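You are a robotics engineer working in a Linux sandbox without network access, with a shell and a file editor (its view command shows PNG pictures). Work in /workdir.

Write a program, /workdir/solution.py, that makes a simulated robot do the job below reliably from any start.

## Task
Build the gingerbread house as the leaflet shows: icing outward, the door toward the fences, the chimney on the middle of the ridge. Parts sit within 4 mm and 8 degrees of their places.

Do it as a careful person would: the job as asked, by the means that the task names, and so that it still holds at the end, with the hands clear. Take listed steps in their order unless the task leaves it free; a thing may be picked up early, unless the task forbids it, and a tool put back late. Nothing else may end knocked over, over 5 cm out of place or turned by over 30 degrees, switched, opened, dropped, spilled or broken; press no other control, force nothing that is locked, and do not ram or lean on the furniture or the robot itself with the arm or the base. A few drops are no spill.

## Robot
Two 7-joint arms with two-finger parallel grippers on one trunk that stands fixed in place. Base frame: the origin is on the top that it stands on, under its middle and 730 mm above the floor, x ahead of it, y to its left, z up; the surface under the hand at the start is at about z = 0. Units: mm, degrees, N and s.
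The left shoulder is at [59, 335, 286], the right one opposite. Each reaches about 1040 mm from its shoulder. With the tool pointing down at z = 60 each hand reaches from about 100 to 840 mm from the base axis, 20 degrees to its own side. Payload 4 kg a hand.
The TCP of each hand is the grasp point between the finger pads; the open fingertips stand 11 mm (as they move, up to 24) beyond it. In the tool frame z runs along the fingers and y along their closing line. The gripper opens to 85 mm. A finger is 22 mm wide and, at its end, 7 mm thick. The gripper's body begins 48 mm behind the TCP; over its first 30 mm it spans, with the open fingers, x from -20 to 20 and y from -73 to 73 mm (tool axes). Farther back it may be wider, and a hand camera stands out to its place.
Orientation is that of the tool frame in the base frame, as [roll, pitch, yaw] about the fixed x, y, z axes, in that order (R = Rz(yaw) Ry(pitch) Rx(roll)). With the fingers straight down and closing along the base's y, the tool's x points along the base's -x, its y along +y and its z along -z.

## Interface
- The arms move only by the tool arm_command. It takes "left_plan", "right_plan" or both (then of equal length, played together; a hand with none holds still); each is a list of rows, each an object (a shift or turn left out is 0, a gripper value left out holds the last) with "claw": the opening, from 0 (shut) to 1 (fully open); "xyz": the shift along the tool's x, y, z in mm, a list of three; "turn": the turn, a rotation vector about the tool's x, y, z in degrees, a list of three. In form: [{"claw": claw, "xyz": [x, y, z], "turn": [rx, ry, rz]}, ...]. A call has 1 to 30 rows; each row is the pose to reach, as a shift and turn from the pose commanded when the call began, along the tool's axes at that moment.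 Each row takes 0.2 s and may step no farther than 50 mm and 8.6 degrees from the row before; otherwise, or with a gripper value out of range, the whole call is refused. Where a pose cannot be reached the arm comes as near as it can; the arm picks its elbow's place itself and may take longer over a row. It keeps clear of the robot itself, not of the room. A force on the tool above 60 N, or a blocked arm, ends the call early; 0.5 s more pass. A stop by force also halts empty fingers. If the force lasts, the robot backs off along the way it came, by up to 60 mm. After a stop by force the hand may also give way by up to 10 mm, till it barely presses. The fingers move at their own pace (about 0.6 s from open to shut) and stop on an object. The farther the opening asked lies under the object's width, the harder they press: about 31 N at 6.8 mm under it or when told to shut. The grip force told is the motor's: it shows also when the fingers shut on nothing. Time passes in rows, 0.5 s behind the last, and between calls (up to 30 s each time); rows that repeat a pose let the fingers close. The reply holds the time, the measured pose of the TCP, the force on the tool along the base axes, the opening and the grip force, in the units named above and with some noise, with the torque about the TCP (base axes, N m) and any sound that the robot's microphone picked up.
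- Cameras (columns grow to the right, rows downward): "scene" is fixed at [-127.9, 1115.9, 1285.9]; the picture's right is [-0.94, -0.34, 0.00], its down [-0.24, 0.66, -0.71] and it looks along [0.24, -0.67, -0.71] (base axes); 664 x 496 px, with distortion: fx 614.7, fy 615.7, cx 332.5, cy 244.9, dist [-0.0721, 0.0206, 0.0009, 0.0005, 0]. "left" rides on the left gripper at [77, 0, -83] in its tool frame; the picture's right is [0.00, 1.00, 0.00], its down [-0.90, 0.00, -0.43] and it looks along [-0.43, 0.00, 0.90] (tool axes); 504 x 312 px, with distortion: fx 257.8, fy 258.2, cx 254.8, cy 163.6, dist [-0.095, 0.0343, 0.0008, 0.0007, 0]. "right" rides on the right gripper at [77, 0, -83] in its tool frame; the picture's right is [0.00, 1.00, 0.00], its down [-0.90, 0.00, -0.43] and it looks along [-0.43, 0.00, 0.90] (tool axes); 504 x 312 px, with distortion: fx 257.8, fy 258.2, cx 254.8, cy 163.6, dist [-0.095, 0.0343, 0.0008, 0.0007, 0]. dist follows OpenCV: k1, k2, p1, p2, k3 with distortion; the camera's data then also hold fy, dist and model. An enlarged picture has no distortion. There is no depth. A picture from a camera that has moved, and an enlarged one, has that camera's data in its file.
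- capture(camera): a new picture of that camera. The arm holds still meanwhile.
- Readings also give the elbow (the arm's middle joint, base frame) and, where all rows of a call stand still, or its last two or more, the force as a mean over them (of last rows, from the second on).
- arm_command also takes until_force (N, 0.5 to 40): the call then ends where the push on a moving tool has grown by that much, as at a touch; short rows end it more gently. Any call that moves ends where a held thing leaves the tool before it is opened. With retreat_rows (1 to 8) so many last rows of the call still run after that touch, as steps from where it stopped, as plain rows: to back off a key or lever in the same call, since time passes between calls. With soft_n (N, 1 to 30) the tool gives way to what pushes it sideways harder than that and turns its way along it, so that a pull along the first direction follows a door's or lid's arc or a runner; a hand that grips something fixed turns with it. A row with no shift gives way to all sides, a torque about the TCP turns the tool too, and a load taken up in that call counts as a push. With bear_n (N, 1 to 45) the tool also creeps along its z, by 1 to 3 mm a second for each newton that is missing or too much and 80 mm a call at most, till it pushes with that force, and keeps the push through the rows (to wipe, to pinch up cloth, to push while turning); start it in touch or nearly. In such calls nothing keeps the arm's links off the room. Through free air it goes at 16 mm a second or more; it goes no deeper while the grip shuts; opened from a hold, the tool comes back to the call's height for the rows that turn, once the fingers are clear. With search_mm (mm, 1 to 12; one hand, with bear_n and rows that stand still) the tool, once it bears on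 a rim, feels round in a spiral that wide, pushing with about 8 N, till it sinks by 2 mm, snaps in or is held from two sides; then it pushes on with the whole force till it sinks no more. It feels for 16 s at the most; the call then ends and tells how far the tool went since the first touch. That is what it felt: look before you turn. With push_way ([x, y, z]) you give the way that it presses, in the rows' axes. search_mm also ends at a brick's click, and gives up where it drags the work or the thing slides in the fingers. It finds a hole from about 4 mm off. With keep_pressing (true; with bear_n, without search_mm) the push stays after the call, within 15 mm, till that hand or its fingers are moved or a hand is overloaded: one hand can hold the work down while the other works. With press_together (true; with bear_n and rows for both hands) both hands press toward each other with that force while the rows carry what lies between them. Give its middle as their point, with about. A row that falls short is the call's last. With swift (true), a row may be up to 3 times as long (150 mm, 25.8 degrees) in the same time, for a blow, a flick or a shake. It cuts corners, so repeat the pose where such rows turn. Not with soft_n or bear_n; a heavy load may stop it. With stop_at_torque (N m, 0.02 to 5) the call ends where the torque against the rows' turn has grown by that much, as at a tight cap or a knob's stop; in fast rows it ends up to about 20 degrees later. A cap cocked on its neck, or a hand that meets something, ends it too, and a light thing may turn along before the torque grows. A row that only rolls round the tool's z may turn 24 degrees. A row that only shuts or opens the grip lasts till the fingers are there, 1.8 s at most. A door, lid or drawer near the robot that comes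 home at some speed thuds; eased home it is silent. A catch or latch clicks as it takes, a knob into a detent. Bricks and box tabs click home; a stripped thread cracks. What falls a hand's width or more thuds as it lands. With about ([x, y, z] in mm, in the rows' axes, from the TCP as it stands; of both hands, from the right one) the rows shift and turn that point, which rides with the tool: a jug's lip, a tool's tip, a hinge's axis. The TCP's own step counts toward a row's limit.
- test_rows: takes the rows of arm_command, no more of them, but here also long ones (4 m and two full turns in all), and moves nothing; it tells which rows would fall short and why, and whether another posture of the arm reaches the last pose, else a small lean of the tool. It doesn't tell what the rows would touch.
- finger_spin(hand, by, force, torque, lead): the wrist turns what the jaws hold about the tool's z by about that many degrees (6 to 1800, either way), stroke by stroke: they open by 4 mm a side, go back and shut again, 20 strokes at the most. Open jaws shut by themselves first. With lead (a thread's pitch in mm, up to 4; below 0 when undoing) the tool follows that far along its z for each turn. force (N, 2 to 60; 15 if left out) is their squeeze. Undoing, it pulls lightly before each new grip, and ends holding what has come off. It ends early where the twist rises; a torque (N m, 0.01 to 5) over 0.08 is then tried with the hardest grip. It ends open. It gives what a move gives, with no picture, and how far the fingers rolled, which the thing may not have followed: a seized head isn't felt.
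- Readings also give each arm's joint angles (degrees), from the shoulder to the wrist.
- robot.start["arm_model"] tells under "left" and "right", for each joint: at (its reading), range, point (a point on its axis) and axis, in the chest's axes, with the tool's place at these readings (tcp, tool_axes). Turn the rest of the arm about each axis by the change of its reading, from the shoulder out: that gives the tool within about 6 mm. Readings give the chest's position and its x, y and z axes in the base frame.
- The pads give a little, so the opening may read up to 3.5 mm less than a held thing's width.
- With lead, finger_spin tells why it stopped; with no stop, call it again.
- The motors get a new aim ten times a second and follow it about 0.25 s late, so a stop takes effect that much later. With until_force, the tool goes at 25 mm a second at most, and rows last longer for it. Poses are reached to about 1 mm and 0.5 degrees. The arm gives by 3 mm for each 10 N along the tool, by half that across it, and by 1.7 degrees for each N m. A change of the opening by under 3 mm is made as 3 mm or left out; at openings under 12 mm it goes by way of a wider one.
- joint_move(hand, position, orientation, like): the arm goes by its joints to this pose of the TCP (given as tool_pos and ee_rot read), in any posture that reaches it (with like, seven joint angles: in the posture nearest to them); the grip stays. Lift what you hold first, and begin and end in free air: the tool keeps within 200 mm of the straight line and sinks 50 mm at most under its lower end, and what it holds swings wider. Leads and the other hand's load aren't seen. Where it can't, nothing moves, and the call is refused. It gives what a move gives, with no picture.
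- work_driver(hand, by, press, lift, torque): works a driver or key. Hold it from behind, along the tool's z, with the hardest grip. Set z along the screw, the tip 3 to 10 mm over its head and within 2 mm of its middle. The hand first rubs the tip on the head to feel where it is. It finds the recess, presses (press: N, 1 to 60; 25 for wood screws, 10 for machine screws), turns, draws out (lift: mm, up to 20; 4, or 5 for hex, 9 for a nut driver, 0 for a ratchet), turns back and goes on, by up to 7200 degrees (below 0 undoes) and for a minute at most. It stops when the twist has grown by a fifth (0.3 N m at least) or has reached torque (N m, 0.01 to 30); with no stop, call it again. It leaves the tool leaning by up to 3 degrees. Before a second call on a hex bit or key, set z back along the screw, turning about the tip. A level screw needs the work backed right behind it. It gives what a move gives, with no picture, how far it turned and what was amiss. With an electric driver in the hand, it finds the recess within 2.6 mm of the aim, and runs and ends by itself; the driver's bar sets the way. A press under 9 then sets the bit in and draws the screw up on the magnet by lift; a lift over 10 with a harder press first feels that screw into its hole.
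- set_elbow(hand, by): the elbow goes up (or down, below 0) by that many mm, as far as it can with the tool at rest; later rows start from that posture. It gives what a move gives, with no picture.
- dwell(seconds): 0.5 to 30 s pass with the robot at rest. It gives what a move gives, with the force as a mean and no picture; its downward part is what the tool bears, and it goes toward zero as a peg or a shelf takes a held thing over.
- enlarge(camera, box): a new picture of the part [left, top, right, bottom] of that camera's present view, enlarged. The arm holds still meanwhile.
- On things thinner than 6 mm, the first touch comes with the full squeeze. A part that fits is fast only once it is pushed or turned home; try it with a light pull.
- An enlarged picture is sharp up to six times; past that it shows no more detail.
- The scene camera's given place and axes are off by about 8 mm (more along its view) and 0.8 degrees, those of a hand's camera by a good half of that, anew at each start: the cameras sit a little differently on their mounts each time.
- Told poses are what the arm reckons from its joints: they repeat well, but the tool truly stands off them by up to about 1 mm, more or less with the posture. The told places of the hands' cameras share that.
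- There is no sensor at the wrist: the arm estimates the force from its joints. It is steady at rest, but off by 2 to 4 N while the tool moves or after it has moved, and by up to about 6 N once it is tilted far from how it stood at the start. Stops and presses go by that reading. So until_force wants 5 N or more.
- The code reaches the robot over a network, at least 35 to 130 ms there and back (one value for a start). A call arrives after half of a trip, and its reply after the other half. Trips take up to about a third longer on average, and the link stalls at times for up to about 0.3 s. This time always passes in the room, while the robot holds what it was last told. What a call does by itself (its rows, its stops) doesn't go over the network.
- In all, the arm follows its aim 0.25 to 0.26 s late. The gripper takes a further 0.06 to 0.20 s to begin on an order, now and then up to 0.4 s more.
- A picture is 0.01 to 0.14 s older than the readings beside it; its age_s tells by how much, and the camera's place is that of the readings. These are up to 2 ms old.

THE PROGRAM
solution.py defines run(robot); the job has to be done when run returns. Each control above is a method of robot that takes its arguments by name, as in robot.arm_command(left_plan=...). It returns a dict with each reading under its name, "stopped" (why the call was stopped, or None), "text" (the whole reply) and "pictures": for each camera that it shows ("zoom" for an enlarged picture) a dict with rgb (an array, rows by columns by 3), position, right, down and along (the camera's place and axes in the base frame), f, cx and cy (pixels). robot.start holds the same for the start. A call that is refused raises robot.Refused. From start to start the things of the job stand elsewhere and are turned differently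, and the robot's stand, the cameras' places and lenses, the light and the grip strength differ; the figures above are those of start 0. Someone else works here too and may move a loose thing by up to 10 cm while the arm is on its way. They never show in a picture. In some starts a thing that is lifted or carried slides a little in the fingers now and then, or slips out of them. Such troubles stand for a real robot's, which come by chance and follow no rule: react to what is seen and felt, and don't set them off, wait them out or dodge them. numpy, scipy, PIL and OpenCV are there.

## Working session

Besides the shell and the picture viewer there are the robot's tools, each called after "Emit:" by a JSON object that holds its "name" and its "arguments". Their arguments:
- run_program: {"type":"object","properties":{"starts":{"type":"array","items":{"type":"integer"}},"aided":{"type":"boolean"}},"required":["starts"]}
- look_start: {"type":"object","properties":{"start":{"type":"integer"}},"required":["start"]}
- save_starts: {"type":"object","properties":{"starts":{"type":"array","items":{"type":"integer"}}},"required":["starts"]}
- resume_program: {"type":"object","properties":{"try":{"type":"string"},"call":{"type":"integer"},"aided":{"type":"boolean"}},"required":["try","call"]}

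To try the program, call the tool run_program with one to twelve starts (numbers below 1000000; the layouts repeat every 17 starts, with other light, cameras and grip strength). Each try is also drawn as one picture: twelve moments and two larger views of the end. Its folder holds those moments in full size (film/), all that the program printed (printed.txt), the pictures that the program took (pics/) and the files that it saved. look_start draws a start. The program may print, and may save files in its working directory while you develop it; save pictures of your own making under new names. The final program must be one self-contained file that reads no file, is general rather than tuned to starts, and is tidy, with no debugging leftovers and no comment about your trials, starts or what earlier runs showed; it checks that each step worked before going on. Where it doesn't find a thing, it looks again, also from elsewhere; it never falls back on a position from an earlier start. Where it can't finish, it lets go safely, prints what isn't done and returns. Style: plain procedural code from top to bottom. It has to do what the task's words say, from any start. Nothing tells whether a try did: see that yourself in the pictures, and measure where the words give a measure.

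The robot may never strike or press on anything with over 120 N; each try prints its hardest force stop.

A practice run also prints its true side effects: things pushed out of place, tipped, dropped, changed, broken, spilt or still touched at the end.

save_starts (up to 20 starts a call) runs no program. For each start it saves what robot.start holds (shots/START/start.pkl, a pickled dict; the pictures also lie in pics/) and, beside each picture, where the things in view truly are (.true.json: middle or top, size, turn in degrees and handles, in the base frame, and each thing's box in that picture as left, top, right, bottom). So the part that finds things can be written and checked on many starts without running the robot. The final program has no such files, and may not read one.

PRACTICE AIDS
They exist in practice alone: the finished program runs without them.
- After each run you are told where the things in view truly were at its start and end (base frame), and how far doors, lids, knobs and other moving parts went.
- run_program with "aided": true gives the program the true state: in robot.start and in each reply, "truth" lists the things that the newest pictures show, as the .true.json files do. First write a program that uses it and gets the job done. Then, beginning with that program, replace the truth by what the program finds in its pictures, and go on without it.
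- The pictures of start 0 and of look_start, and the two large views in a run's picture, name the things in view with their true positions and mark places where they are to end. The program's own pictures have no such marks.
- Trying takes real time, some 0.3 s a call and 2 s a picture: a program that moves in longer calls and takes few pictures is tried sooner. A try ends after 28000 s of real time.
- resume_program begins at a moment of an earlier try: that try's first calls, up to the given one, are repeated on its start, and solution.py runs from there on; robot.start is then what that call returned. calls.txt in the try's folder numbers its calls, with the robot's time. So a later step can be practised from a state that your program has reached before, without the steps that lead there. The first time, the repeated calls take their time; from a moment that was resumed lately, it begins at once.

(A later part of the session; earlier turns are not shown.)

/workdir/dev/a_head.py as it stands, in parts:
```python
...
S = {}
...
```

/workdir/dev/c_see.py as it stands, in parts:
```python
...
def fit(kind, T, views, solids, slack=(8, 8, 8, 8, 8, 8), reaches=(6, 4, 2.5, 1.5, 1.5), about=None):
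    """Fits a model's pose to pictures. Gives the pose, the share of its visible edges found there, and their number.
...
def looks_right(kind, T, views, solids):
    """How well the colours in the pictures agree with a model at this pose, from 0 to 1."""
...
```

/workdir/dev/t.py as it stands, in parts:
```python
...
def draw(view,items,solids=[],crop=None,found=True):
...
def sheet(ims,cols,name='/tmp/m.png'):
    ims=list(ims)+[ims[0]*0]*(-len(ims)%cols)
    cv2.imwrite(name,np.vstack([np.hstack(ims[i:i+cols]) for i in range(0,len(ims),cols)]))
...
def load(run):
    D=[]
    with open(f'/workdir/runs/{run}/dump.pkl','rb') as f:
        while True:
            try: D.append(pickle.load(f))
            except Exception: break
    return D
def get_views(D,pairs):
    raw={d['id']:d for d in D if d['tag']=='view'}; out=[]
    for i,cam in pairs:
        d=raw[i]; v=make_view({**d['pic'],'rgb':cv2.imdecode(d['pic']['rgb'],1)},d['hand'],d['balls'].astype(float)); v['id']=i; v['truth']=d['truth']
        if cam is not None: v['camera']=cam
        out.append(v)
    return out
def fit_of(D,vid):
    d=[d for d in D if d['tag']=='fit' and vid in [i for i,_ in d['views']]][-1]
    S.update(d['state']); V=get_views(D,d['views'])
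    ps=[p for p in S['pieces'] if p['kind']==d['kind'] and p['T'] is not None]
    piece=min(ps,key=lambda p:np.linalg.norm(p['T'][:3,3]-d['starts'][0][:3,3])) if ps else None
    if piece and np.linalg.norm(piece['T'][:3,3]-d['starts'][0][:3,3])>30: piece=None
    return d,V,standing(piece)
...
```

View /tmp/m.png

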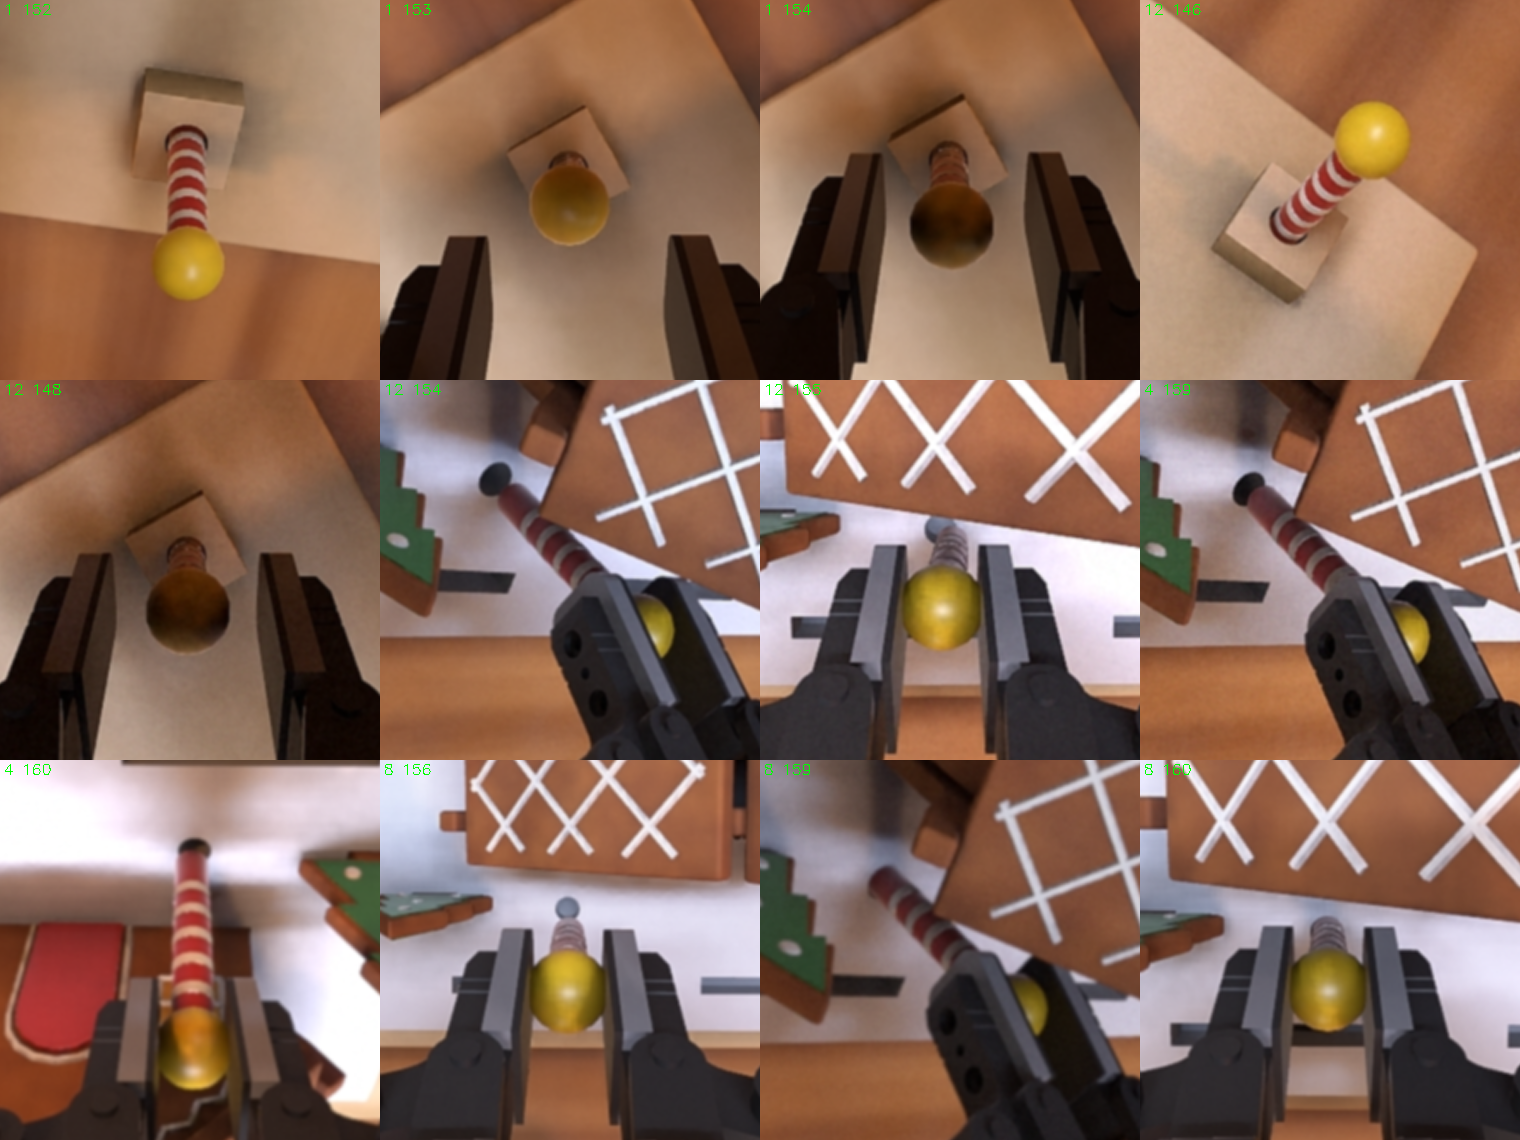

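```bash
cd /workdir/dev && cat > /tmp/s2.py <<'EOF'
exec(open('/workdir/dev/t.py').read())
for run in sys.argv[1:]:
    D=load(run); last=None; name=''
    for d in D:
        if d['tag']=='piece': name=d['name']
        if d['tag']=='view':
            g={t['name'][:6]:int(t['centre'][0]) for t in d['truth'] if t['name'] in('door gable','window gable','gingerbread chimney') and abs(t['centre'][1])<40 and t['centre'][2] in (84,170)}
            if len(g)==3 and g!=last: print(run[4:],name,'t %.0f v%d'%(d['t'],d['id']),list(g.values())); last=g
EOF
python3 /tmp/s2.py 016_start4 016_start8 016_start11 016_start12
cd ../runs; for s in 2 3 14 10; do echo "--- $s"; sed -n '/== chimney/,$p' 016_start$s/log.txt | cut -c1-190 | head -8 | tail -7; done
```

```text
start4 chimney t 484 v122 [315, 417, 367]
start4 right fence t 757 v203 [316, 418, 368]
start4 right fence t 762 v205 [317, 418, 369]
start8 chimney t 497 v124 [315, 417, 368]
start8 right fence t 783 v223 [316, 418, 369]
start8 right fence t 789 v225 [317, 418, 369]
start11 chimney t 497 v128 [266, 367, 317]
start11 right fence t 767 v201 [266, 368, 318]
start11 right fence t 772 v203 [267, 368, 318]
start12 chimney t 485 v116 [315, 420, 367]
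start12 lamp t 681 v196 [318, 421, 373]
--- 2
 504   confirm True v[110, 111] sure 0.93 moved [-0.1 -0.8  0.8  0.1 -0.1 -0.2] true [375, 356, 36] yaw -31 tilt 0 err [-0.3  0.1 -0.1]
 504   grip left w 28.5 lean 0 yaw -31
 509   still True v112 [ 0.   0.   0.  -0.  -0.2  0.1] true [375, 356, 36] yaw -31 tilt 0 err [-0.3  0.1 -0.1]
 517   still True v113 [-0.1  0.   0.1 -0.1  0.  -0.1] true [375, 356, 36] yaw -31 tilt 0 err [-0.4  0.1 -0. ]
 518   squeeze True 25.5 27.6 5.1
 530   HITCH it cannot be made out in the fingers
 530     held v[114, 115] sure 0.27 moved [-0.4 -0.2 -1.1 -0.4  0.1 -0.1] | goal [ 0.4 -0.1 30.9 -0.2 -0.2  0.1] true [367, -31, 200] yaw -90 tilt 0 err [0.6 0.6 0.9]
--- 3
 459   confirm True v[114, 115] sure 0.88 moved [-1.   0.   1.7 -0.1 -0.3 -0.4] true [357, 361, 36] yaw 62 tilt 0 err [-0.6  0.3 -0.5]
 459   grip left w 28.5 lean 0 yaw -118
 463   still True v116 [-0.  -0.  -0.  -0.   0.1  0. ] true [357, 361, 36] yaw 62 tilt 0 err [-0.6  0.3 -0.5]
 470   still True v117 [-0.2 -0.   0.  -0.   0.2  0.2] true [357, 361, 36] yaw 62 tilt 0 err [-0.5  0.3 -0.5]
 472   squeeze True 25.5 27.6 5.3
 486     held v[118, 119] sure 0.37 moved [-0.4 -1.3 -0.2 -0.6 -0.2  0.1] | goal [-0.6 -1.5 30.4 -0.8 -0.  -0. ] true [367, -31, 201] yaw 90 tilt 1 err [-1.  -0.5 -0.6]
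 491   HITCH it cannot be made out in the fingers
--- 14
 467   confirm True v[126, 127] sure 0.92 moved [ 0.9 -1.2  2.7  0.4  1.7  0.8] true [368, 409, 36] yaw -64 tilt 0 err [-0.5 -0.8 -0.1]
 467   grip left w 28.5 lean 0 yaw -63
 476   still True v128 [-0.1 -0.1  0.1  0.1  0.3  0.1] true [368, 409, 36] yaw -64 tilt 0 err [-0.4 -0.9 -0.1]
 482   still True v129 [ 0.   0.1 -0.  -0.   0.1  0.2] true [368, 409, 36] yaw -64 tilt 0 err [-0.4 -0.8 -0.1]
 484   squeeze True 25.5 27.5 7.0
 495   HITCH it cannot be made out in the fingers
 495     held v[130, 131] sure 0.33 moved [ 0.5 -0.5 -0.7 -0.6 -0.4  0.1] | goal [ 0.1 -0.  31.1 -0.2 -0.1  0.2] true [317, 19, 201] yaw -90 tilt 1 err [-0.5 -0.5  0.5]
--- 10
 526   likely chimney ['0.72 [  88 -114   20]', '0.26 [519 -38  36]', '0.17 [ 363 -230   35]', '0.00 [  97 -438   35]']
 530   confirm False v[134] sure 0.00 moved [ 0.  0. -0. -0. -0.  0.] true [172, 368, 17] yaw -20 tilt 88 err [ -84.  -482.1    2.8]
 535   confirm False v[135] sure 0.07 moved [-0.8 -0.1  0.3  0.1 -0.1  0.3] true [172, 368, 17] yaw -20 tilt 88 err [ 346.6 -405.6   18.6]
 537   confirm False v[136] sure 0.03 moved [-7.5 -7.6  0.  -1.3  1.5  0.9] true [172, 368, 17] yaw -20 tilt 88 err [ 191.2 -598.2   18.4]
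 554   likely chimney ['3.38 [171 367  17]', '0.88 [514 -17  36]', '0.32 [159 368  35]', '0.14 [93 99 36]']
 563   confirm True v[142, 143] sure 0.90 moved [ 0.1 -0.8 -0.3 -3.3  0.2 -0.2] true [172, 368, 17] yaw -20 tilt 88 err [ 0.4 -1.   0.7]
 563   grip left w 26.0 lean 120 yaw -20
```

```bash
cd /workdir/dev && sed -n '/== left fence/,/== inspect/p' ../runs/016_start4/log.txt | grep -v still | cut -c1-175; cat > /tmp/s1.py <<'EOF'
exec(open('/workdir/dev/t.py').read())
ims=[]
D=load('016_start4'); S.update([d for d in D if d['tag']=='piece' and d['name']=='lamp'][0]['state'])
for v in get_views(D,[(i,None) for i in (188,189,201,202,203,204)]):
    im=cv2.resize(v['image'][...,::-1].copy(),(504,313)); cv2.putText(im,'%d %s'%(v['id'],v['hand']),(3,14),0,.5,(0,255,0),1); ims.append(im)
for run,vid in (('016_start2',114),('016_start14',130),('016_start3',118)):
    D=load(run); d,V,sol=fit_of(D,vid)
    print(run,fit('chimney',d['T'],V,sol,(1,1,1,1,1,1),(1.5,))[1:],looks_right('chimney',d['T'],V,sol))
    for v in V:
        im=np.zeros((313,504,3),np.uint8); im[:,:313]=draw(v,[(d['kind'],d['T'])],sol,313); ims.append(im)
sheet(ims,3)
EOF
python3 /tmp/s1.py
```

```text
 664 == left fence call 423 real 960
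 672   confirm True v[177] sure 0.88 moved [-1.9 -1.9 -1.2 -0.6  0.8  0.6] true [357, 180, 32] yaw -90 tilt 0 err [-1.7 -1.9 -1.1]
 672   grip left w 7 lean 0 yaw 91
 686   squeeze True 6 6.4 27.2
 699     held v[180, 181] sure 0.83 moved [ 0.3  0.8  0.1  0.1 -0.1 -0.1] | goal [ 0.1  0.7 41.6  0.3 -0.2  0. ] true [245, 25, 82] yaw -90 tilt 0 err [0.1 0.6 0. ]
 702     held v[182, 183] sure 0.78 moved [-0.1  1.4 -2.   2.9  0.1 -0.1] | goal [ 0.3  1.5 16.2  3.   0.3 -0.1] true [245, 25, 56] yaw -90 tilt 3 err [0.4 0.5 0.6]
 702     held v[184, 185] sure 0.85 moved [ 0.4 -0.1 -0.2  0.2 -0.2 -0.1] | goal [-0.   0.  17.7  0.2 -0.2 -0.1] true [245, 25, 58] yaw -90 tilt 0 err [-0.  -0.   0.1]
 702   lined True [-0.   0.  -0.3  0.2 -0.2 -0.1]
 704     held v[186, 187] sure 0.82 moved [-0.3 -0.1  0.3  0.1  0.1 -0. ] | goal [-0.3  0.4  9.7  0.3 -0.1 -0.1] true [245, 25, 50] yaw -90 tilt 0 err [-0.2  0.4  0.1]
 706     held v[188, 189] sure 0.77 moved [ 0.   0.1 -0.   0.4  0.   0. ] | goal [-0.   0.3  0.2  0.7 -0.1 -0.1] true [245, 25, 40] yaw -90 tilt 0 err [0.  0.  0.6]
 706   sink left fence True [-0.   0.3  0.2  0.7 -0.1 -0.1] 27.2
 711   sits left fence True [0.1 0.4] v[190, 191] sure 0.94 moved [-0.2 -0.2 -0.2 -0.5  0.3 -0. ] true [245, 25, 40] yaw -90 tilt 0 err [-0.  -0.   0.4]
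 711 == right fence call 460 real 1014
 718   confirm True v[192] sure 0.76 moved [-1.3 -1.7 -1.4 -0.1  1.4 -0.2] true [357, -240, 32] yaw -90 tilt 0 err [-0.6 -1.5 -1.7]
 718   grip right w 7 lean 0 yaw -90
 736   squeeze True 6 6.4 27.0
 748     held v[195, 196] sure 0.75 moved [ 0.8 -0.   1.3 -0.9 -0.3  0.5] | goal [ 0.7  0.4 43.1 -0.8 -0.   0.3] true [246, -83, 84] yaw -90 tilt 0 err [-0.4 -1.3 -0.5]
 751     held v[197, 198] sure 0.77 moved [ 0.4  1.1  0.9  0.4  0.3 -0.2] | goal [ 0.3  1.2 18.7  0.3  0.2  0.1] true [245, -84, 59] yaw -90 tilt 1 err [0.2 0.2 0.1]
 752     held v[199, 200] sure 0.74 moved [ 0.1  0.  -0.2  0.   0.1 -0.1] | goal [-0.1 -0.2 17.3  0.4  0.3 -0. ] true [245, -85, 57] yaw -90 tilt 1 err [-0.1 -0.3  0.7]
 752   lined True [-0.1 -0.2 -0.7  0.4  0.3 -0. ]
 754     held v[201, 202] sure 0.75 moved [ 0.   0.2  0.2  0.2  0.1 -0.1] | goal [ 0.3  0.4 10.2  0.6  0.4 -0.2] true [245, -85, 50] yaw -90 tilt 1 err [0.3 0.2 0.6]
 757     held v[203, 204] sure 0.77 moved [-0.7 -0.3 -1.1  0.4  0.  -0.2] | goal [-0.3  0.1 -0.4  1.   0.3 -0.5] true [245, -85, 40] yaw -90 tilt 1 err [-0.3 -0.2  0. ]
 757   sink right fence True [-0.3  0.1 -0.4  1.   0.3 -0.5] 26.7
 762   sits right fence True [0.7 3.4] v[205, 206] sure 0.76 moved [-1.5 -0.1  0.2 -0.7  3.  -0.1] true [245, -85, 40] yaw -90 tilt 0 err [-0.8 -0.1  0.2]
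 762 == inspect call 497
016_start2 (0.5838105793633592, 204) 0.22963413860478785
016_start14 (0.5399909161615392, 203) 0.30191052121566503
016_start3 (0.5430726285995113, 207) 0.33848631292869785
```

View /tmp/m.png

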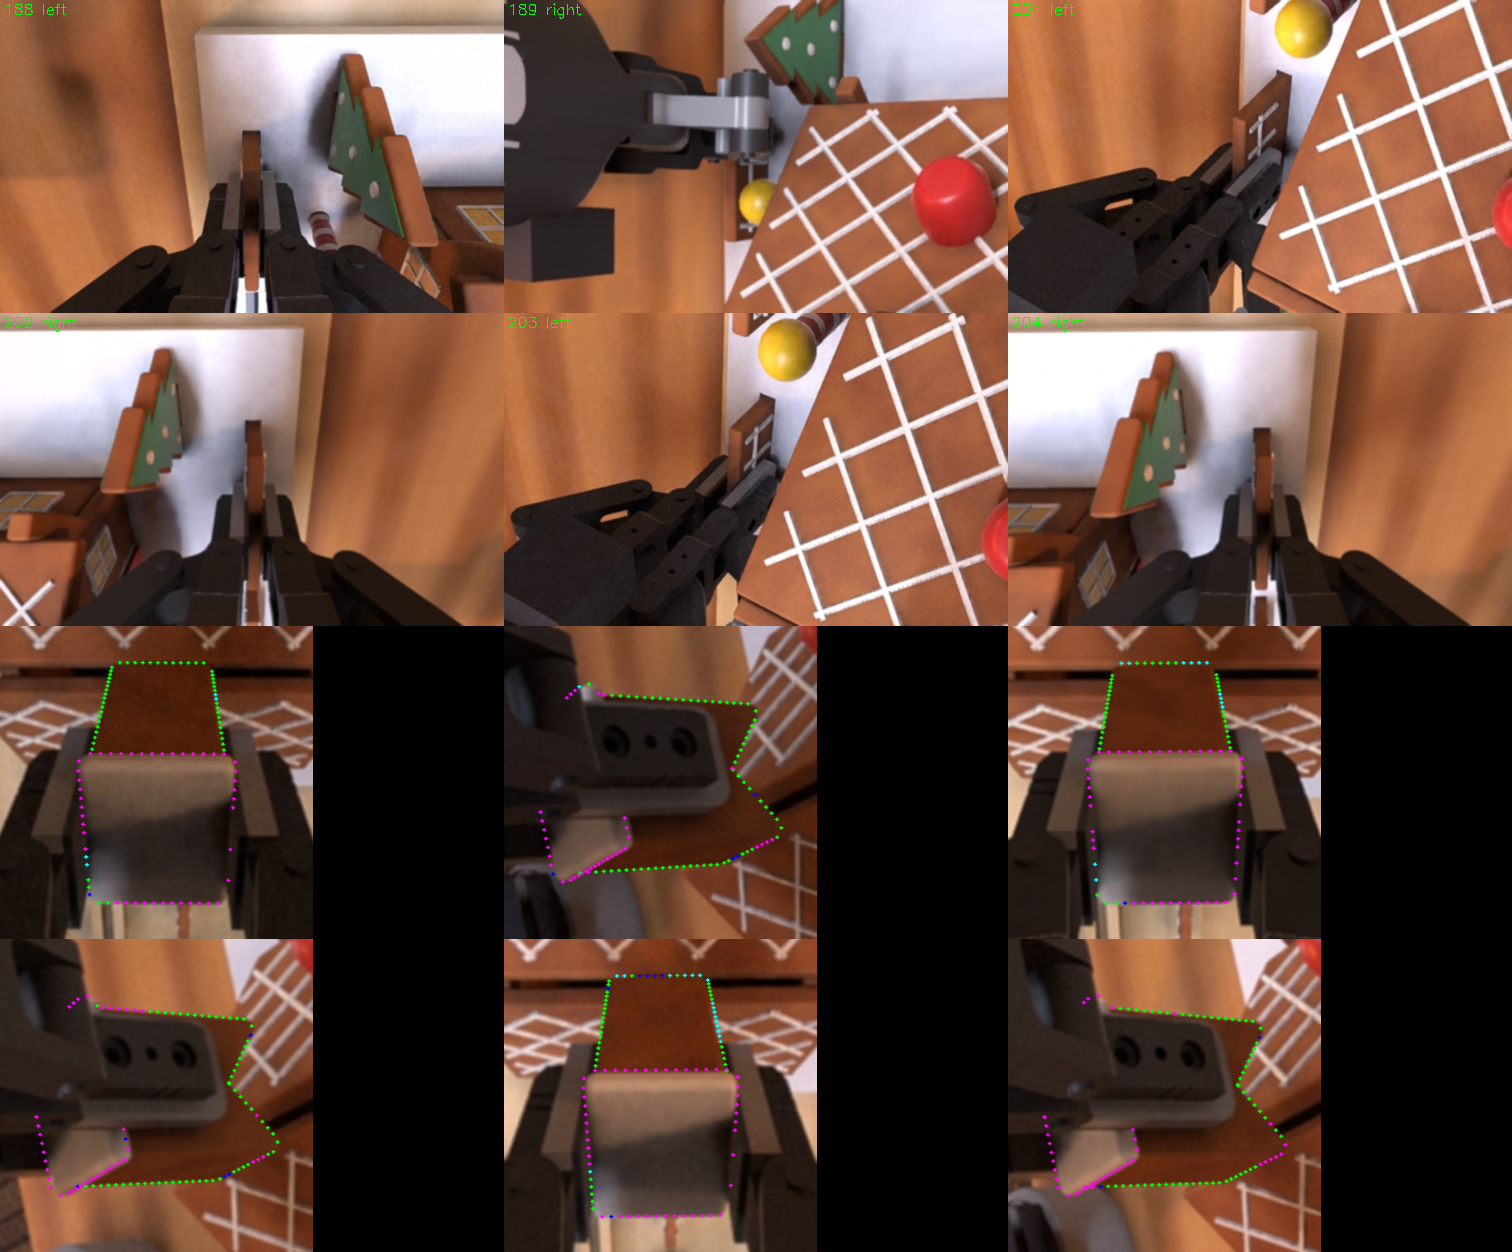

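```bash
cd /workdir/runs; for s in 0 1 2 3 4 5 8 10 11 12 14 16; do echo -n "$s: "; grep squeeze 016_start$s/log.txt | awk '{printf "%s/%s/%s ", $4,$5,$6}'; echo; done; echo; sed -n '/== chimney/,/== left fir/p' 016_start0/log.txt | grep -v still| cut -c1-170 | head -12;  sed -n '/== chimney/,$p' 016_start5/log.txt | grep -v still| cut -c1-170 | head -12; sed -n '/== chimney/,$p' 016_start16/log.txt | grep -v still| cut -c1-170 | head -9
```

```text
0: 6/6.8/5.0 6/6.8/4.0 6/6.8/2.3 6/6.8/2.9 18/20.0/7.5 18/20.0/7.2 23.0/25.2/5.8 31.5/34.0/6.7 6/6.8/4.6 6/6.8/3.4 
1: 6/6.9/2.6 6/6.9/3.4 6/6.9/2.7 6/6.9/2.5 18/20.1/8.8 18/20.1/6.6 25.5/27.6/5.4 6/6.9/3.8 6/6.9/3.8 
2: 6/6.8/2.7 6/6.8/2.1 6/6.8/2.5 6/6.8/2.6 18/20.1/6.6 18/20.1/5.5 25.5/27.6/5.1 
3: 6/6.8/2.9 6/6.8/3.9 6/5.6/23.9 6/6.8/2.2 17.5/20.0/7.2 18/20.0/5.6 25.5/27.6/5.3 
4: 6/6.8/3.9 6/6.8/3.0 6/6.8/2.5 6/6.8/2.9 18/20.0/7.3 18/20.0/5.8 25.5/27.6/6.3 6/6.8/4.3 6/6.8/3.1 14/16.8/8.2 6/6.4/27.2 6/6.4/27.0 
5: 6/6.8/2.5 6/6.8/3.9 6/6.8/2.7 5.8/6.8/3.2 18/20.4/5.9 18/20.0/5.9 42/45.2/6.5 25.5/28.8/7.2 
8: 6/6.7/3.9 6/6.7/4.2 6/6.7/4.1 6/6.7/4.5 17.5/20.4/6.7 18/20.4/5.7 25.0/27.1/5.6 6/6.7/4.9 6/6.7/3.3 14/16.8/6.8 6/6.7/3.0 6/6.0/26.5 
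10: 6/6.7/2.1 6/6.7/2.8 6/6.7/2.7 6/6.7/2.7 18/19.8/5.9 18/19.8/6.2 18/19.8/6.0 22.5/25.0/6.3 31.5/34.6/7.0 
11: 6/6.7/2.3 6/6.7/2.1 6/6.7/2.9 6/6.7/2.1 18/19.9/5.4 18/19.9/5.8 31.0/33.1/6.0 6/6.7/2.4 6/6.7/3.5 14/16.8/5.4 6/6.5/18.0 6/6.5/16.3 
12: 6/6.7/2.9 6/6.7/4.0 6/6.7/2.7 6/6.7/3.3 18/20.0/7.7 18/20.0/7.6 25.0/27.2/5.7 6/6.7/2.5 6/6.7/3.7 14/16.8/6.7 
14: 6/6.7/3.9 6/6.7/5.5 6/6.7/3.2 6/6.7/3.8 18/19.8/8.2 18/19.8/8.5 25.5/27.5/7.0 
16: 6/6.8/2.4 6/6.8/3.2 6/6.8/3.7 6/6.8/2.5 18/20.5/6.8 18/20.5/5.7 23.0/25.1/5.4 

 422 == chimney call 259 real 611
 439   likely chimney ['0.38 [518 -32  35]', '0.23 [  90 -447   36]', '0.18 [ 365 -223   35]', '0.00 [ 356 -348   18]']
 444   confirm False v[115] sure 0.12 moved [-0.3  0.2  0.2  0.8 -0.7  1.4] true [181, 346, 17] yaw 172 tilt 88 err [ 336.7 -377.5   17.8]
 448   confirm False v[116] sure 0.00 moved [ 0.  0.  0.  0. -0. -0.] true [181, 346, 17] yaw 172 tilt 88 err [ -91.  -793.    18.6]
 453   confirm False v[117] sure 0.05 moved [ 2.7 -1.1  0.3  0.1  0.2  1.7] true [181, 346, 17] yaw 172 tilt 88 err [ 184.4 -569.3   18.5]
 462   likely chimney ['4.03 [181 347  15]', '1.09 [508 -23  36]', '0.68 [111 300  36]', '0.37 [167 347  36]']
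 470   confirm True v[123, 124] sure 0.73 moved [ 2.   2.   0.8 -0.2 -0.3 -1.1] true [181, 346, 17] yaw 172 tilt 88 err [0.3 0.7 0.5]
 470   grip right w 26.0 lean 90 yaw -8
 498   squeeze True 23.0 25.2 5.8
 504   HANDOVER chimney call 300
 516     held v[127, 128] sure 0.85 moved [ 0.1 -1.4  0.6  0.9  0.5  0.2] | goal [-24.4 162.4   8.9  54.4  10.8  25.8] true [384, -174, 169] yaw 121 tilt 55 err [-1.1 -1.
 526     held v[129, 130] sure 0.75 moved [ 0.2  0.5 -1.3 -1.   0.1  0.1] | goal [-24.9 163.7   8.6  53.4  10.6  25.9] true [384, -174, 169] yaw 121 tilt 55 err [-0.5 -2.
 473 == chimney call 296 real 661
 487   confirm True v[126, 127] sure 0.80 moved [ 0.2  0.2 -0.5 -0.7  0.7 -0.2] true [132, 284, 17] yaw -135 tilt 88 err [-1.1 -0.1 -0.4]
 487   grip right w 47 lean 90 yaw -46
 511   squeeze True 42 45.2 6.5
 513   HANDOVER chimney call 318
 520     held v[130, 131] sure 0.75 moved [-1.2  0.5 -0.1  0.3  0.4  0.3] | goal [-146.1  167.7   12.2    1.2  -24.8  -78.6] true [164, 142, 179] yaw -168 tilt 23 err [-0
 528 REFUSED joint_move it found no way there; nothing moved
 528   HITCH it found no way there; nothing moved
 528   HANDOVER chimney call 324
 535     held v[132, 133] sure 0.89 moved [ 0.3  0.5 -1.4  0.6  0.   0. ] | goal [-145.3  166.    11.2    1.2  -25.5  -78.8] true [164, 142, 179] yaw -168 tilt 24 err [ 0
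 550     held v[134, 135] sure 0.73 moved [-0.7 -0.3 -0.7 -0.2 -0.2  0.8] | goal [-145.4  166.4   10.2    0.7  -25.5  -78.2] true [164, 142, 179] yaw -168 tilt 24 err [ 0
 557   squeeze True 25.5 28.8 7.2
 422 == chimney call 261 real 603
 437   likely chimney ['0.69 [  82 -374   19]', '0.58 [  98 -427   35]', '0.46 [ 116 -310   35]', '0.38 [ 370 -209   35]']
 448   confirm False v[117] sure 0.07 moved [-0.4 -0.1  0.5 -0.1  0.4 -0.2] true [185, 427, 17] yaw 155 tilt 88 err [-103.1 -800.9    2.1]
 450   confirm False v[118] sure 0.00 moved [-0.  0.  0.  0.  0.  0.] true [185, 427, 17] yaw 155 tilt 88 err [ -87.2 -853.9   18.4]
 452   confirm False v[119] sure 0.04 moved [-4.1 -5.  -0.1  0.2 -0.   0.1] true [185, 427, 17] yaw 155 tilt 88 err [ -68.9 -737.3   18.4]
 462   likely chimney ['3.23 [186 429  16]', '0.45 [116 318  35]', '0.32 [172 431  36]', '0.29 [105 457  36]']
 475   confirm True v[125, 126] sure 0.86 moved [ 0.2 -0.  -0.6 -1.8 -0.1 -0.4] true [185, 427, 17] yaw 155 tilt 88 err [ 0.8  0.8 -0.5]
 475   grip left w 26.0 lean 120 yaw -25
 491   squeeze True 23.0 25.1 5.4
```

```bash
cd /workdir/runs; sed -n '/== left fence/,/squeeze/p' 016_start4/log.txt | cut -c1-150; sed -n '/== left fence/,/squeeze/p' 016_start8/log.txt | grep still| cut -c1-150;  sed -n '/== right fence/,/squeeze/p' 016_start8/log.txt | grep still| cut -c1-150; sed -n '426,436p' 016_start4/calls.txt | cut -c1-200; sed -n '/== left wall/,/squeeze/p' 016_start3/log.txt | cut -c1-150;  sed -n '/== chimney/,$p' 016_start5/log.txt | grep -v still| cut -c1-190 | sed -n '13,16p'; sed -n '/== chimney/,$p' 016_start16/log.txt | grep -v still| cut -c1-170 | sed -n '10,14p'
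```

```text
 664 == left fence call 423 real 960
 672   confirm True v[177] sure 0.88 moved [-1.9 -1.9 -1.2 -0.6  0.8  0.6] true [357, 180, 32] yaw -90 tilt 0 err [-1.7 -1.9 -1.1]
 672   grip left w 7 lean 0 yaw 91
 681   still True v178 [ 0.8  1.2  1.4  0.4  1.1 -0.6] true [357, 180, 32] yaw -90 tilt 0 err [-0.5 -0.8  0.3]
 684   still True v179 [-0.1 -0.1 -0.1  0.  -0.1 -0. ] true [357, 180, 32] yaw -90 tilt 0 err [-0.6 -0.9  0.3]
 686   squeeze True 6 6.4 27.2
 687   still True v176 [ 1.9  1.6  1.6  0.6 -0.4 -0.7] true [357, 180, 32] yaw -90 tilt 0 err [0.5 0.5 0.2]
 690   still True v177 [ 0.2  0.1  0.1  0.2 -0.3 -0. ] true [357, 180, 32] yaw -90 tilt 0 err [0.6 0.6 0.3]
 738   still True v191 [ 0.3 -1.1  1.  -0.4  0.5  0.2] true [357, -240, 32] yaw -90 tilt 0 err [-2.5  1.1 -0.9]
 741   still True v192 [-0.2 -0.1  0.1 -0.   0.4 -0. ] true [357, -240, 32] yaw -90 tilt 0 err [-2.6  1.1 -0.8]
426 672.5 s joint_move
427 672.6 s enlarge
428 676.3 s arm_command
429 681.3 s joint_move
430 681.3 s enlarge
431 682.1 s arm_command
432 684.5 s arm_command
433 684.5 s enlarge
434 686.4 s arm_command
435 688.4 s arm_command
436 690.1 s joint_move
 199 == left wall call 116 real 287
 207   confirm True v[56] sure 0.91 moved [0.3 1.  0.1 0.2 0.1 0.1] true [412, 230, 49] yaw -90 tilt 0 err [ 0.   1.3 -0.1]
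 207   grip left w 7 lean 0 yaw -90
 213   still True v57 [-0.1 -0.6  0.4  0.1 -0.4  0.1] true [412, 230, 49] yaw -90 tilt 0 err [-0.4  0.7  0.3]
 218   still True v58 [ 0.  -0.1  0.1  0.  -0.1 -0. ] true [412, 230, 49] yaw -90 tilt 0 err [-0.4  0.6  0.4]
 220   squeeze True 6 5.6 23.9
 562     held v[136, 137] sure 0.80 moved [ 0.3 -0.3 -0.3 -0.1 -0.2  0. ] | goal [-145.5  165.9   10.     0.5  -25.7  -78.2] true [164, 141, 179] yaw -168 tilt 24 err [ 0.1 -0.1 -1.4]
 562   HITCH there is no room to set it down
 562   HANDOVER chimney call 343
 562   HITCH there is no way to set it down
 492   HANDOVER chimney call 302
 500   HITCH no free way for the left hand
 500   HANDOVER chimney call 303
 512   HITCH no free way for the left hand
 512   HANDOVER chimney call 305
```

```bash
cd /workdir/dev; cat > /tmp/s2.py <<'EOF'
exec(open('/workdir/dev/t.py').read())
for run in sys.argv[1:]:
    D=load(run); last={}; name=''; out=[]
    for d in D:
        if d['tag']=='piece': name=d['name']; B=d['state']['base'][:3,3]
        if d['tag']=='view' and name:
            for t in d['truth']:
                if t['name'] in('door gable','window gable') and abs(t['centre'][1]-B[1])<4 and t['centre'][2]==84:
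                    x=t['centre'][0]-round(B[0]/50-.64)*50-32-(85 if t['name'][0]=='w' else -16.5)
                    if abs(x-last.get(t['name'],0))>1.2: out.append('%s:%s%+.1f(v%d)'%(name,t['name'][0],x,d['id'])); last[t['name']]=x
    print(run[4:],*out)
EOF
python3 /tmp/s2.py $(ls ../runs | grep ^016); grep -h "sits" ../runs/016_start*/log.txt | awk '{k=$3" "$4; if($3=="chimney"||$3=="lamp")k=$3; print k, $0}' | sed -E 's/^([a-z ]+) +[0-9]+ +sits [a-z ]+ (True|False) \[ *([0-9.]+) +([0-9.]+) *\].*sure ([0-9.]+).*/\1|\2|\3|\4|\5/' | awk -F'|' '{n[$1]++; if($3>d[$1])d[$1]=$3; if($4>a[$1])a[$1]=$4; if(!($1 in s)||$5<s[$1])s[$1]=$5; f[$1]+=($2=="False")} END{for(k in n)print k,n[k],"false",f[k],"maxd",d[k],"maxa",a[k],"minsure",s[k]}'
```

```text
start0
start1
start10
start11 right fence:d+1.5(v203)
start12 window gable:w+3.0(v48) lamp:d+2.5(v196)
start14
start16
start2
start3
start4 right fence:d+1.5(v205)
start5
start8 right fence:d+1.5(v225)
left wall  27 false 0 maxd 2.5 maxa 2.5 minsure 0.61
door gable  27 false 0 maxd 1.9 maxa 1.4 minsure 0.77
left fence  6 false 0 maxd 1.6 maxa 4.6 minsure 0.79
chimney  9 false 0 maxd 2.1 maxa 3.2 minsure 0.56
right fir  9 false 0 maxd 1.2 maxa 2. minsure 0.42
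right wall  27 false 0 maxd 1.7 maxa 2.4 minsure 0.72
window gable  27 false 0 maxd 3. maxa 3.2 minsure 0.72
right fence  6 false 0 maxd 1. maxa 3.4 minsure 0.71
left fir  9 false 0 maxd 1.3 maxa 1.1 minsure 0.46
right roof  15 false 0 maxd 3.2 maxa 0.7 minsure 0.79
lamp  6 false 0 maxd 1.3 maxa 2.5 minsure 0.52
left roof  15 false 0 maxd 1.8 maxa 0.7 minsure 0.83
```

```bash
cd /workdir/runs; sed -n '/== window gable/,/== left wall/p' 016_start12/log.txt | grep -v still | cut -c1-180; grep "sits window" 016_start12/log.txt | cut -c1-170;  sed -n '/== left roof/,/== right roof/p' 016_start10/log.txt | grep -v still | cut -c1-180 | head -9; sed -n '/== right roof/,/== chimney/p' 016_start5/log.txt | cut -c1-180 | head -7; for s in 0 1 2 3 4 5 8 10 11 12 14 16; do echo -n "$s: sinkF $(grep -c 'sink.*False' 016_start$s/log.txt) stops $(grep -c 'stopped' 016_start$s/log.txt) heard $(grep -c heard 016_start$s/log.txt) | "; done
```

```text
 140 == window gable call 73 real 204
 147   confirm True v[37] sure 0.88 moved [ 0.1  0.3  0.1 -0.2  0.2  0.3] true [472, -300, 76] yaw -90 tilt 0 err [1.4 1.7 0.1]
 147   grip right w 7 lean 0 yaw -90
 167   squeeze True 6 6.7 4.0
 187     held v[40, 41] sure 0.91 moved [-1.4 -0.1 -0.7  0.5  0.3  0.3] | goal [-1.6 -0.4 40.9  0.3  0.2  0.4] true [419, -29, 125] yaw 91 tilt 1 err [-0.7  0.1  0.5]
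 190     held v[42, 43] sure 0.94 moved [-0.   0.   0.1  0.   0.   0. ] | goal [ 0.2  0.  17.3  0.  -0.2 -0.1] true [417, -30, 102] yaw 90 tilt 0 err [-0.   0.4 -0.1]
 190   lined True [ 0.2  0.  -0.7  0.  -0.2 -0.1]
 191     held v[44, 45] sure 0.94 moved [ 0.1 -0.1  0.1  0.1 -0.2  0. ] | goal [ 0.1 -0.1  9.8  0.1 -0.4 -0.1] true [417, -29, 94] yaw 90 tilt 0 err [ 0.2 -0.4  0.4]
 193     held v[46, 47] sure 0.93 moved [ 0.5  0.1 -0.1 -0.1 -0.3  0. ] | goal [ 0.7  0.   0.3  0.1 -0.7 -0. ] true [417, -30, 85] yaw 90 tilt 0 err [-0.   0.4 -0.1]
 193   sink window gable True [ 0.7  0.   0.3  0.1 -0.7 -0. ] 3.7
 199   sits window gable True [2.9 3.2] v[48, 49] sure 0.95 moved [-0.  -0.1 -0.3  0.1 -2.6  0. ] true [420, -30, 84] yaw 90 tilt 3 err [-0.2  0.6  0.5]
 199 == left wall call 108 real 282
 199   sits window gable True [2.9 3.2] v[48, 49] sure 0.95 moved [-0.  -0.1 -0.3  0.1 -2.6  0. ] true [420, -30, 84] yaw 90 tilt 3 err [-0.2  0.6  0.5]
 342   sits window gable True [3. 3.] v[80, 81, 82, 83] sure 0.89 moved [-0.2 -0.3 -0.5 -0.1  0.2 -0. ] true [420, -30, 84] yaw 90 tilt 3 err [-0.2  0.7  0. ]
 355 == left roof call 212 real 519
 365   confirm True v[96, 97] sure 0.84 moved [-0.2  0.1 -0.2 -0.1  0.2  0.1] true [197, 199, 23] yaw -123 tilt 8 err [-0.4 -0.7  1.4]
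 365   grip right w 21 lean 0 yaw -63
 392   squeeze True 18 19.8 5.9
 394   #229 joint_move ['stopped (right hand): the held thing left the tool; the commanded pose is now the measured one']
 396   HITCH it slipped out of the fingers
 406   likely roof ['5.18 [225 189  26]', '0.00 [248 176  26]', '0.00 [212 167  26]', '0.00 [270 162  26]']
 415   confirm True v[105, 106] sure 0.87 moved [-0.3 -0.4  0.6  0.  -0.   0. ] true [225, 190, 25] yaw -121 tilt 0 err [ 0.4 -0.8  1.1]
 415   grip right w 21 lean 0 yaw -1
 384 == right roof call 239 real 550
 399   confirm True v[104, 105] sure 0.92 moved [ 0.   0.  -0.  -0.1 -0.2  0. ] true [217, -265, 25] yaw 0 tilt 0 err [ 0.5 -1.3 -1. ]
 399   grip right w 21 lean 20 yaw -0
 405   still True v106 [ 0. -0. -0. -0. -0.  0.] true [207, -304, 25] yaw 0 tilt 0 err [10.5 37.7 -1. ]
 407   still False v107 [-0.  0.  0. -0.  0. -0.] true [207, -304, 25] yaw 0 tilt 0 err [10.5 37.7 -1. ]
 409   HITCH the fingers missed it
 414   confirm False v[108] sure 0.00 moved [-0.  0.  0. -0.  0. -0.] true [207, -304, 25] yaw 0 tilt 0 err [10.5 37.7 -1. ]
0: sinkF 0 stops 0 heard 0 | 1: sinkF 0 stops 0 heard 0 | 2: sinkF 0 stops 0 heard 0 | 3: sinkF 0 stops 0 heard 0 | 4: sinkF 0 stops 0 heard 0 | 5: sinkF 0 stops 0 heard 0 | 8: sinkF 3 stops 3 heard 0 | 10: sinkF 0 stops 1 heard 0 | 11: sinkF 1 stops 0 heard 0 | 12: sinkF 8 stops 8 heard 0 | 14: sinkF 2 stops 0 heard 0 | 16: sinkF 0 stops 0 heard 0 | 
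```

```bash
cd /workdir/runs; for s in 0 5 10 16 1 2 3 4 8 11 12 14; do echo "$s $(grep -m1 'likely chimney' 016_start$s/log.txt | cut -c22-130) $(grep 'stock chimney' 016_start$s/log.txt | cut -c20-60)"; done; grep -h "stock.*False" 016_start*/log.txt | awk '{print $3,$4}' | sort | uniq -c; for s in 8 11 14; do grep -B1 'sink.*False' 016_start$s/log.txt | grep -v lamp | cut -c1-170 | tail -4; done
```

```text
0  ['0.49 [ 411 -266   21]', '0.47 [ 193 -433   35]', '0.13 [ 124 -435   35]', '0.08 [ 372 -259   36]'] False
5  ['3.55 [131 283  17]', '0.14 [  32 -451   36]', '0.04 [ 323 -260   35]', '0.01 [  83 -448   36]'] [131.2 283.3  16.9] [ 87.7   1.  -45.7]
10  ['0.48 [ 367 -257   36]', '0.45 [171 367  35]', '0.21 [  82 -448   35]', '0.03 [ 133 -444   36]'] False
16  ['0.46 [ 122 -396   35]', '0.33 [  83 -397   35]', '0.28 [ 197 -393   35]', '0.11 [ 373 -208   35]'] False
1  ['6.78 [359 351  34]', '0.50 [ 369 -261   35]', '0.31 [ 191 -430   36]', '0.12 [  82 -436   36]'] [358.8 351.   34.3] [-0.3  0.2 57. ]
2  ['6.02 [375 356  36]', '2.57 [405 406  19]', '0.72 [ 197 -437   35]', '0.27 [  83 -445   35]'] [375.  356.   36.2] [-0.   0.4 58.7]
3  ['6.28 [357 362  36]', '0.55 [ 368 -260   35]', '0.34 [ 193 -432   35]', '0.27 [ 130 -436   36]'] [356.9 362.   35.8] [  0.   -0.1 152. ]
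4  ['6.41 [262 356  36]', '0.32 [527 175  34]', '0.05 [  82 -447   35]', '0.02 [ 127 -444   35]'] [262.  356.3  35.5] [-0.1  0.3 75. ]
8  ['1.75 [228 151  36]', '0.71 [ 192 -436   36]', '0.50 [ 368 -258   35]', '0.09 [ 127 -437   35]'] [227.7 151.4  35.6] [  0.2  -0.5 161.4]
11  ['5.42 [355 419  35]', '0.65 [  86 -391   35]', '0.42 [ 318 -192   37]', '0.12 [ 323 -208   35]'] [355.1 419.3  35. ] [  0.7   0.1 110.9]
12  ['6.22 [429 323  35]', '0.42 [ 370 -259   33]', '0.21 [ 132 -445   36]', '0.17 [  82 -448   36]'] [428.8 323.3  34.5] [  0.3  -0.1 138.9]
14  ['5.48 [368 409  35]', '0.97 [  75 -386   36]', '0.71 [ 146 -389   35]', '0.63 [ 475 -195   35]'] [368.  409.1  34.6] [-0.3  1.  26.2]
      3 chimney False
 763   sink right fence False [ 0.7 -0.1 11.3 -0.5 -0.5 -0. ] 26.7
--
 774     held v[211, 212] sure 0.72 moved [ 0.1 -0.1 -0.2 -0.1 -0.1 -0. ] | goal [ 0.6  0.  11.3 -0.8 -0.5 -0.1] true [247, -85, 54] yaw -90 tilt 0 err [-1.7  0.7 -2.6]
 774   sink right fence False [ 0.6  0.  11.3 -0.8 -0.5 -0.1] 26.3
 664     held v[165, 166] sure 0.63 moved [ 23.3  -0.9   2.1  -0.5 -18.5   0.6] | goal [ 23.4   0.   12.4  -0.  -19.    0.6] true [230, 60, 67] yaw 60 tilt 1 err [10.5  0
 250   sink left wall False [ 0.9 -0.2 12.6 -0.6  0.1 -0. ] 2.5
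--
 254     held v[67, 68] sure 0.92 moved [ 0.2 -0.4  1.6 -0.7  0.   0.2] | goal [ 1.5 -0.4 12.6 -0.6 -0.5  0. ] true [317, 74, 70] yaw 180 tilt 2 err [-0.4 -0.4 -0.6]
 254   sink left wall False [ 1.5 -0.4 12.6 -0.6 -0.5  0. ] 3.0
```

```bash
cd /workdir/runs; for f in 0{09,10,11,12,13,14,15,16}_start*/log.txt; do n=$(grep -c "squeeze True" $f); grep -n "left the tool\|slipped" $f | head -3 | while IFS=: read l rest; do echo "$f ($n picks) $(head -$l $f | grep '==' | tail -1 | cut -c1-30) | $(head -$l $f | grep 'squeeze' | tail -1 | cut -c1-34) | $(echo $rest | cut -c1-60)"; done; done; ls -d 0{09,10,11,12,13,14,15}_* | tr '\n' ' '; for f in 016_start*/log.txt; do awk -v f=$f '/squeeze True/{s=1;next} s&&/held v/{s=0; match($0,/moved \[[^]]*\]/); m=substr($0,RSTART+7,RLENGTH-8); split(m,a," "); if(a[1]^2+a[2]^2+a[3]^2>12||a[4]^2+a[5]^2+a[6]^2>16)print f,$1,m}' $f; done
```

```text
012_start10/log.txt (7 picks)  325 == right wall call 243 re |  344   squeeze True 0 6.1 24.5 | 346 #255 joint_move ['stopped (right hand): the held thing l
012_start10/log.txt (7 picks)  325 == right wall call 243 re |  344   squeeze True 0 6.1 24.5 | 347 HITCH it slipped out of the fingers
013_start1/log.txt (0 picks)  |  | 328 #227 arm_command ['stopped in row 2 (left hand): the hel
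013_start1/log.txt (0 picks)  |  | 344 #243 arm_command ['stopped in row 2 (left hand): the hel
016_start10/log.txt (9 picks)  355 == left roof call 212 rea |  392   squeeze True 18 19.8 5.9 | 394 #229 joint_move ['stopped (right hand): the held thing l
016_start10/log.txt (9 picks)  355 == left roof call 212 rea |  392   squeeze True 18 19.8 5.9 | 396 HITCH it slipped out of the fingers
009_start11 010_start11 011_start11 012_start1 012_start10 012_start11 012_start4 013_start1 013_start4 014_start1 014_start2 014_start3 014_start6 014_start7 015_start11 015_start2 015_start4 016_start10/log.txt 292 -0.2 -3.4  2.2 -0.1  0.3  0.1
016_start11/log.txt 485  3.2  0.4 -1.4 -0.  -4.1  0.1
016_start14/log.txt 185 -0.3  4.2 -0.   1.2 -0.1 -0.3
016_start2/log.txt 293 -1.   3.6 -0.2  0.5  0.1 -0.6
016_start4/log.txt 621  2.9 -1.4  1.9 -0.8 -1.2  0. 
016_start5/log.txt 176  1.1  3.5 -0.2  1.  -0.5 -0.1
016_start5/log.txt 375  1.7  0.3 -3.8 -0.2 -3.4  0.1
016_start8/log.txt 235 -1.1 -3.4 -1.6 -0.   0.1  0.1
```

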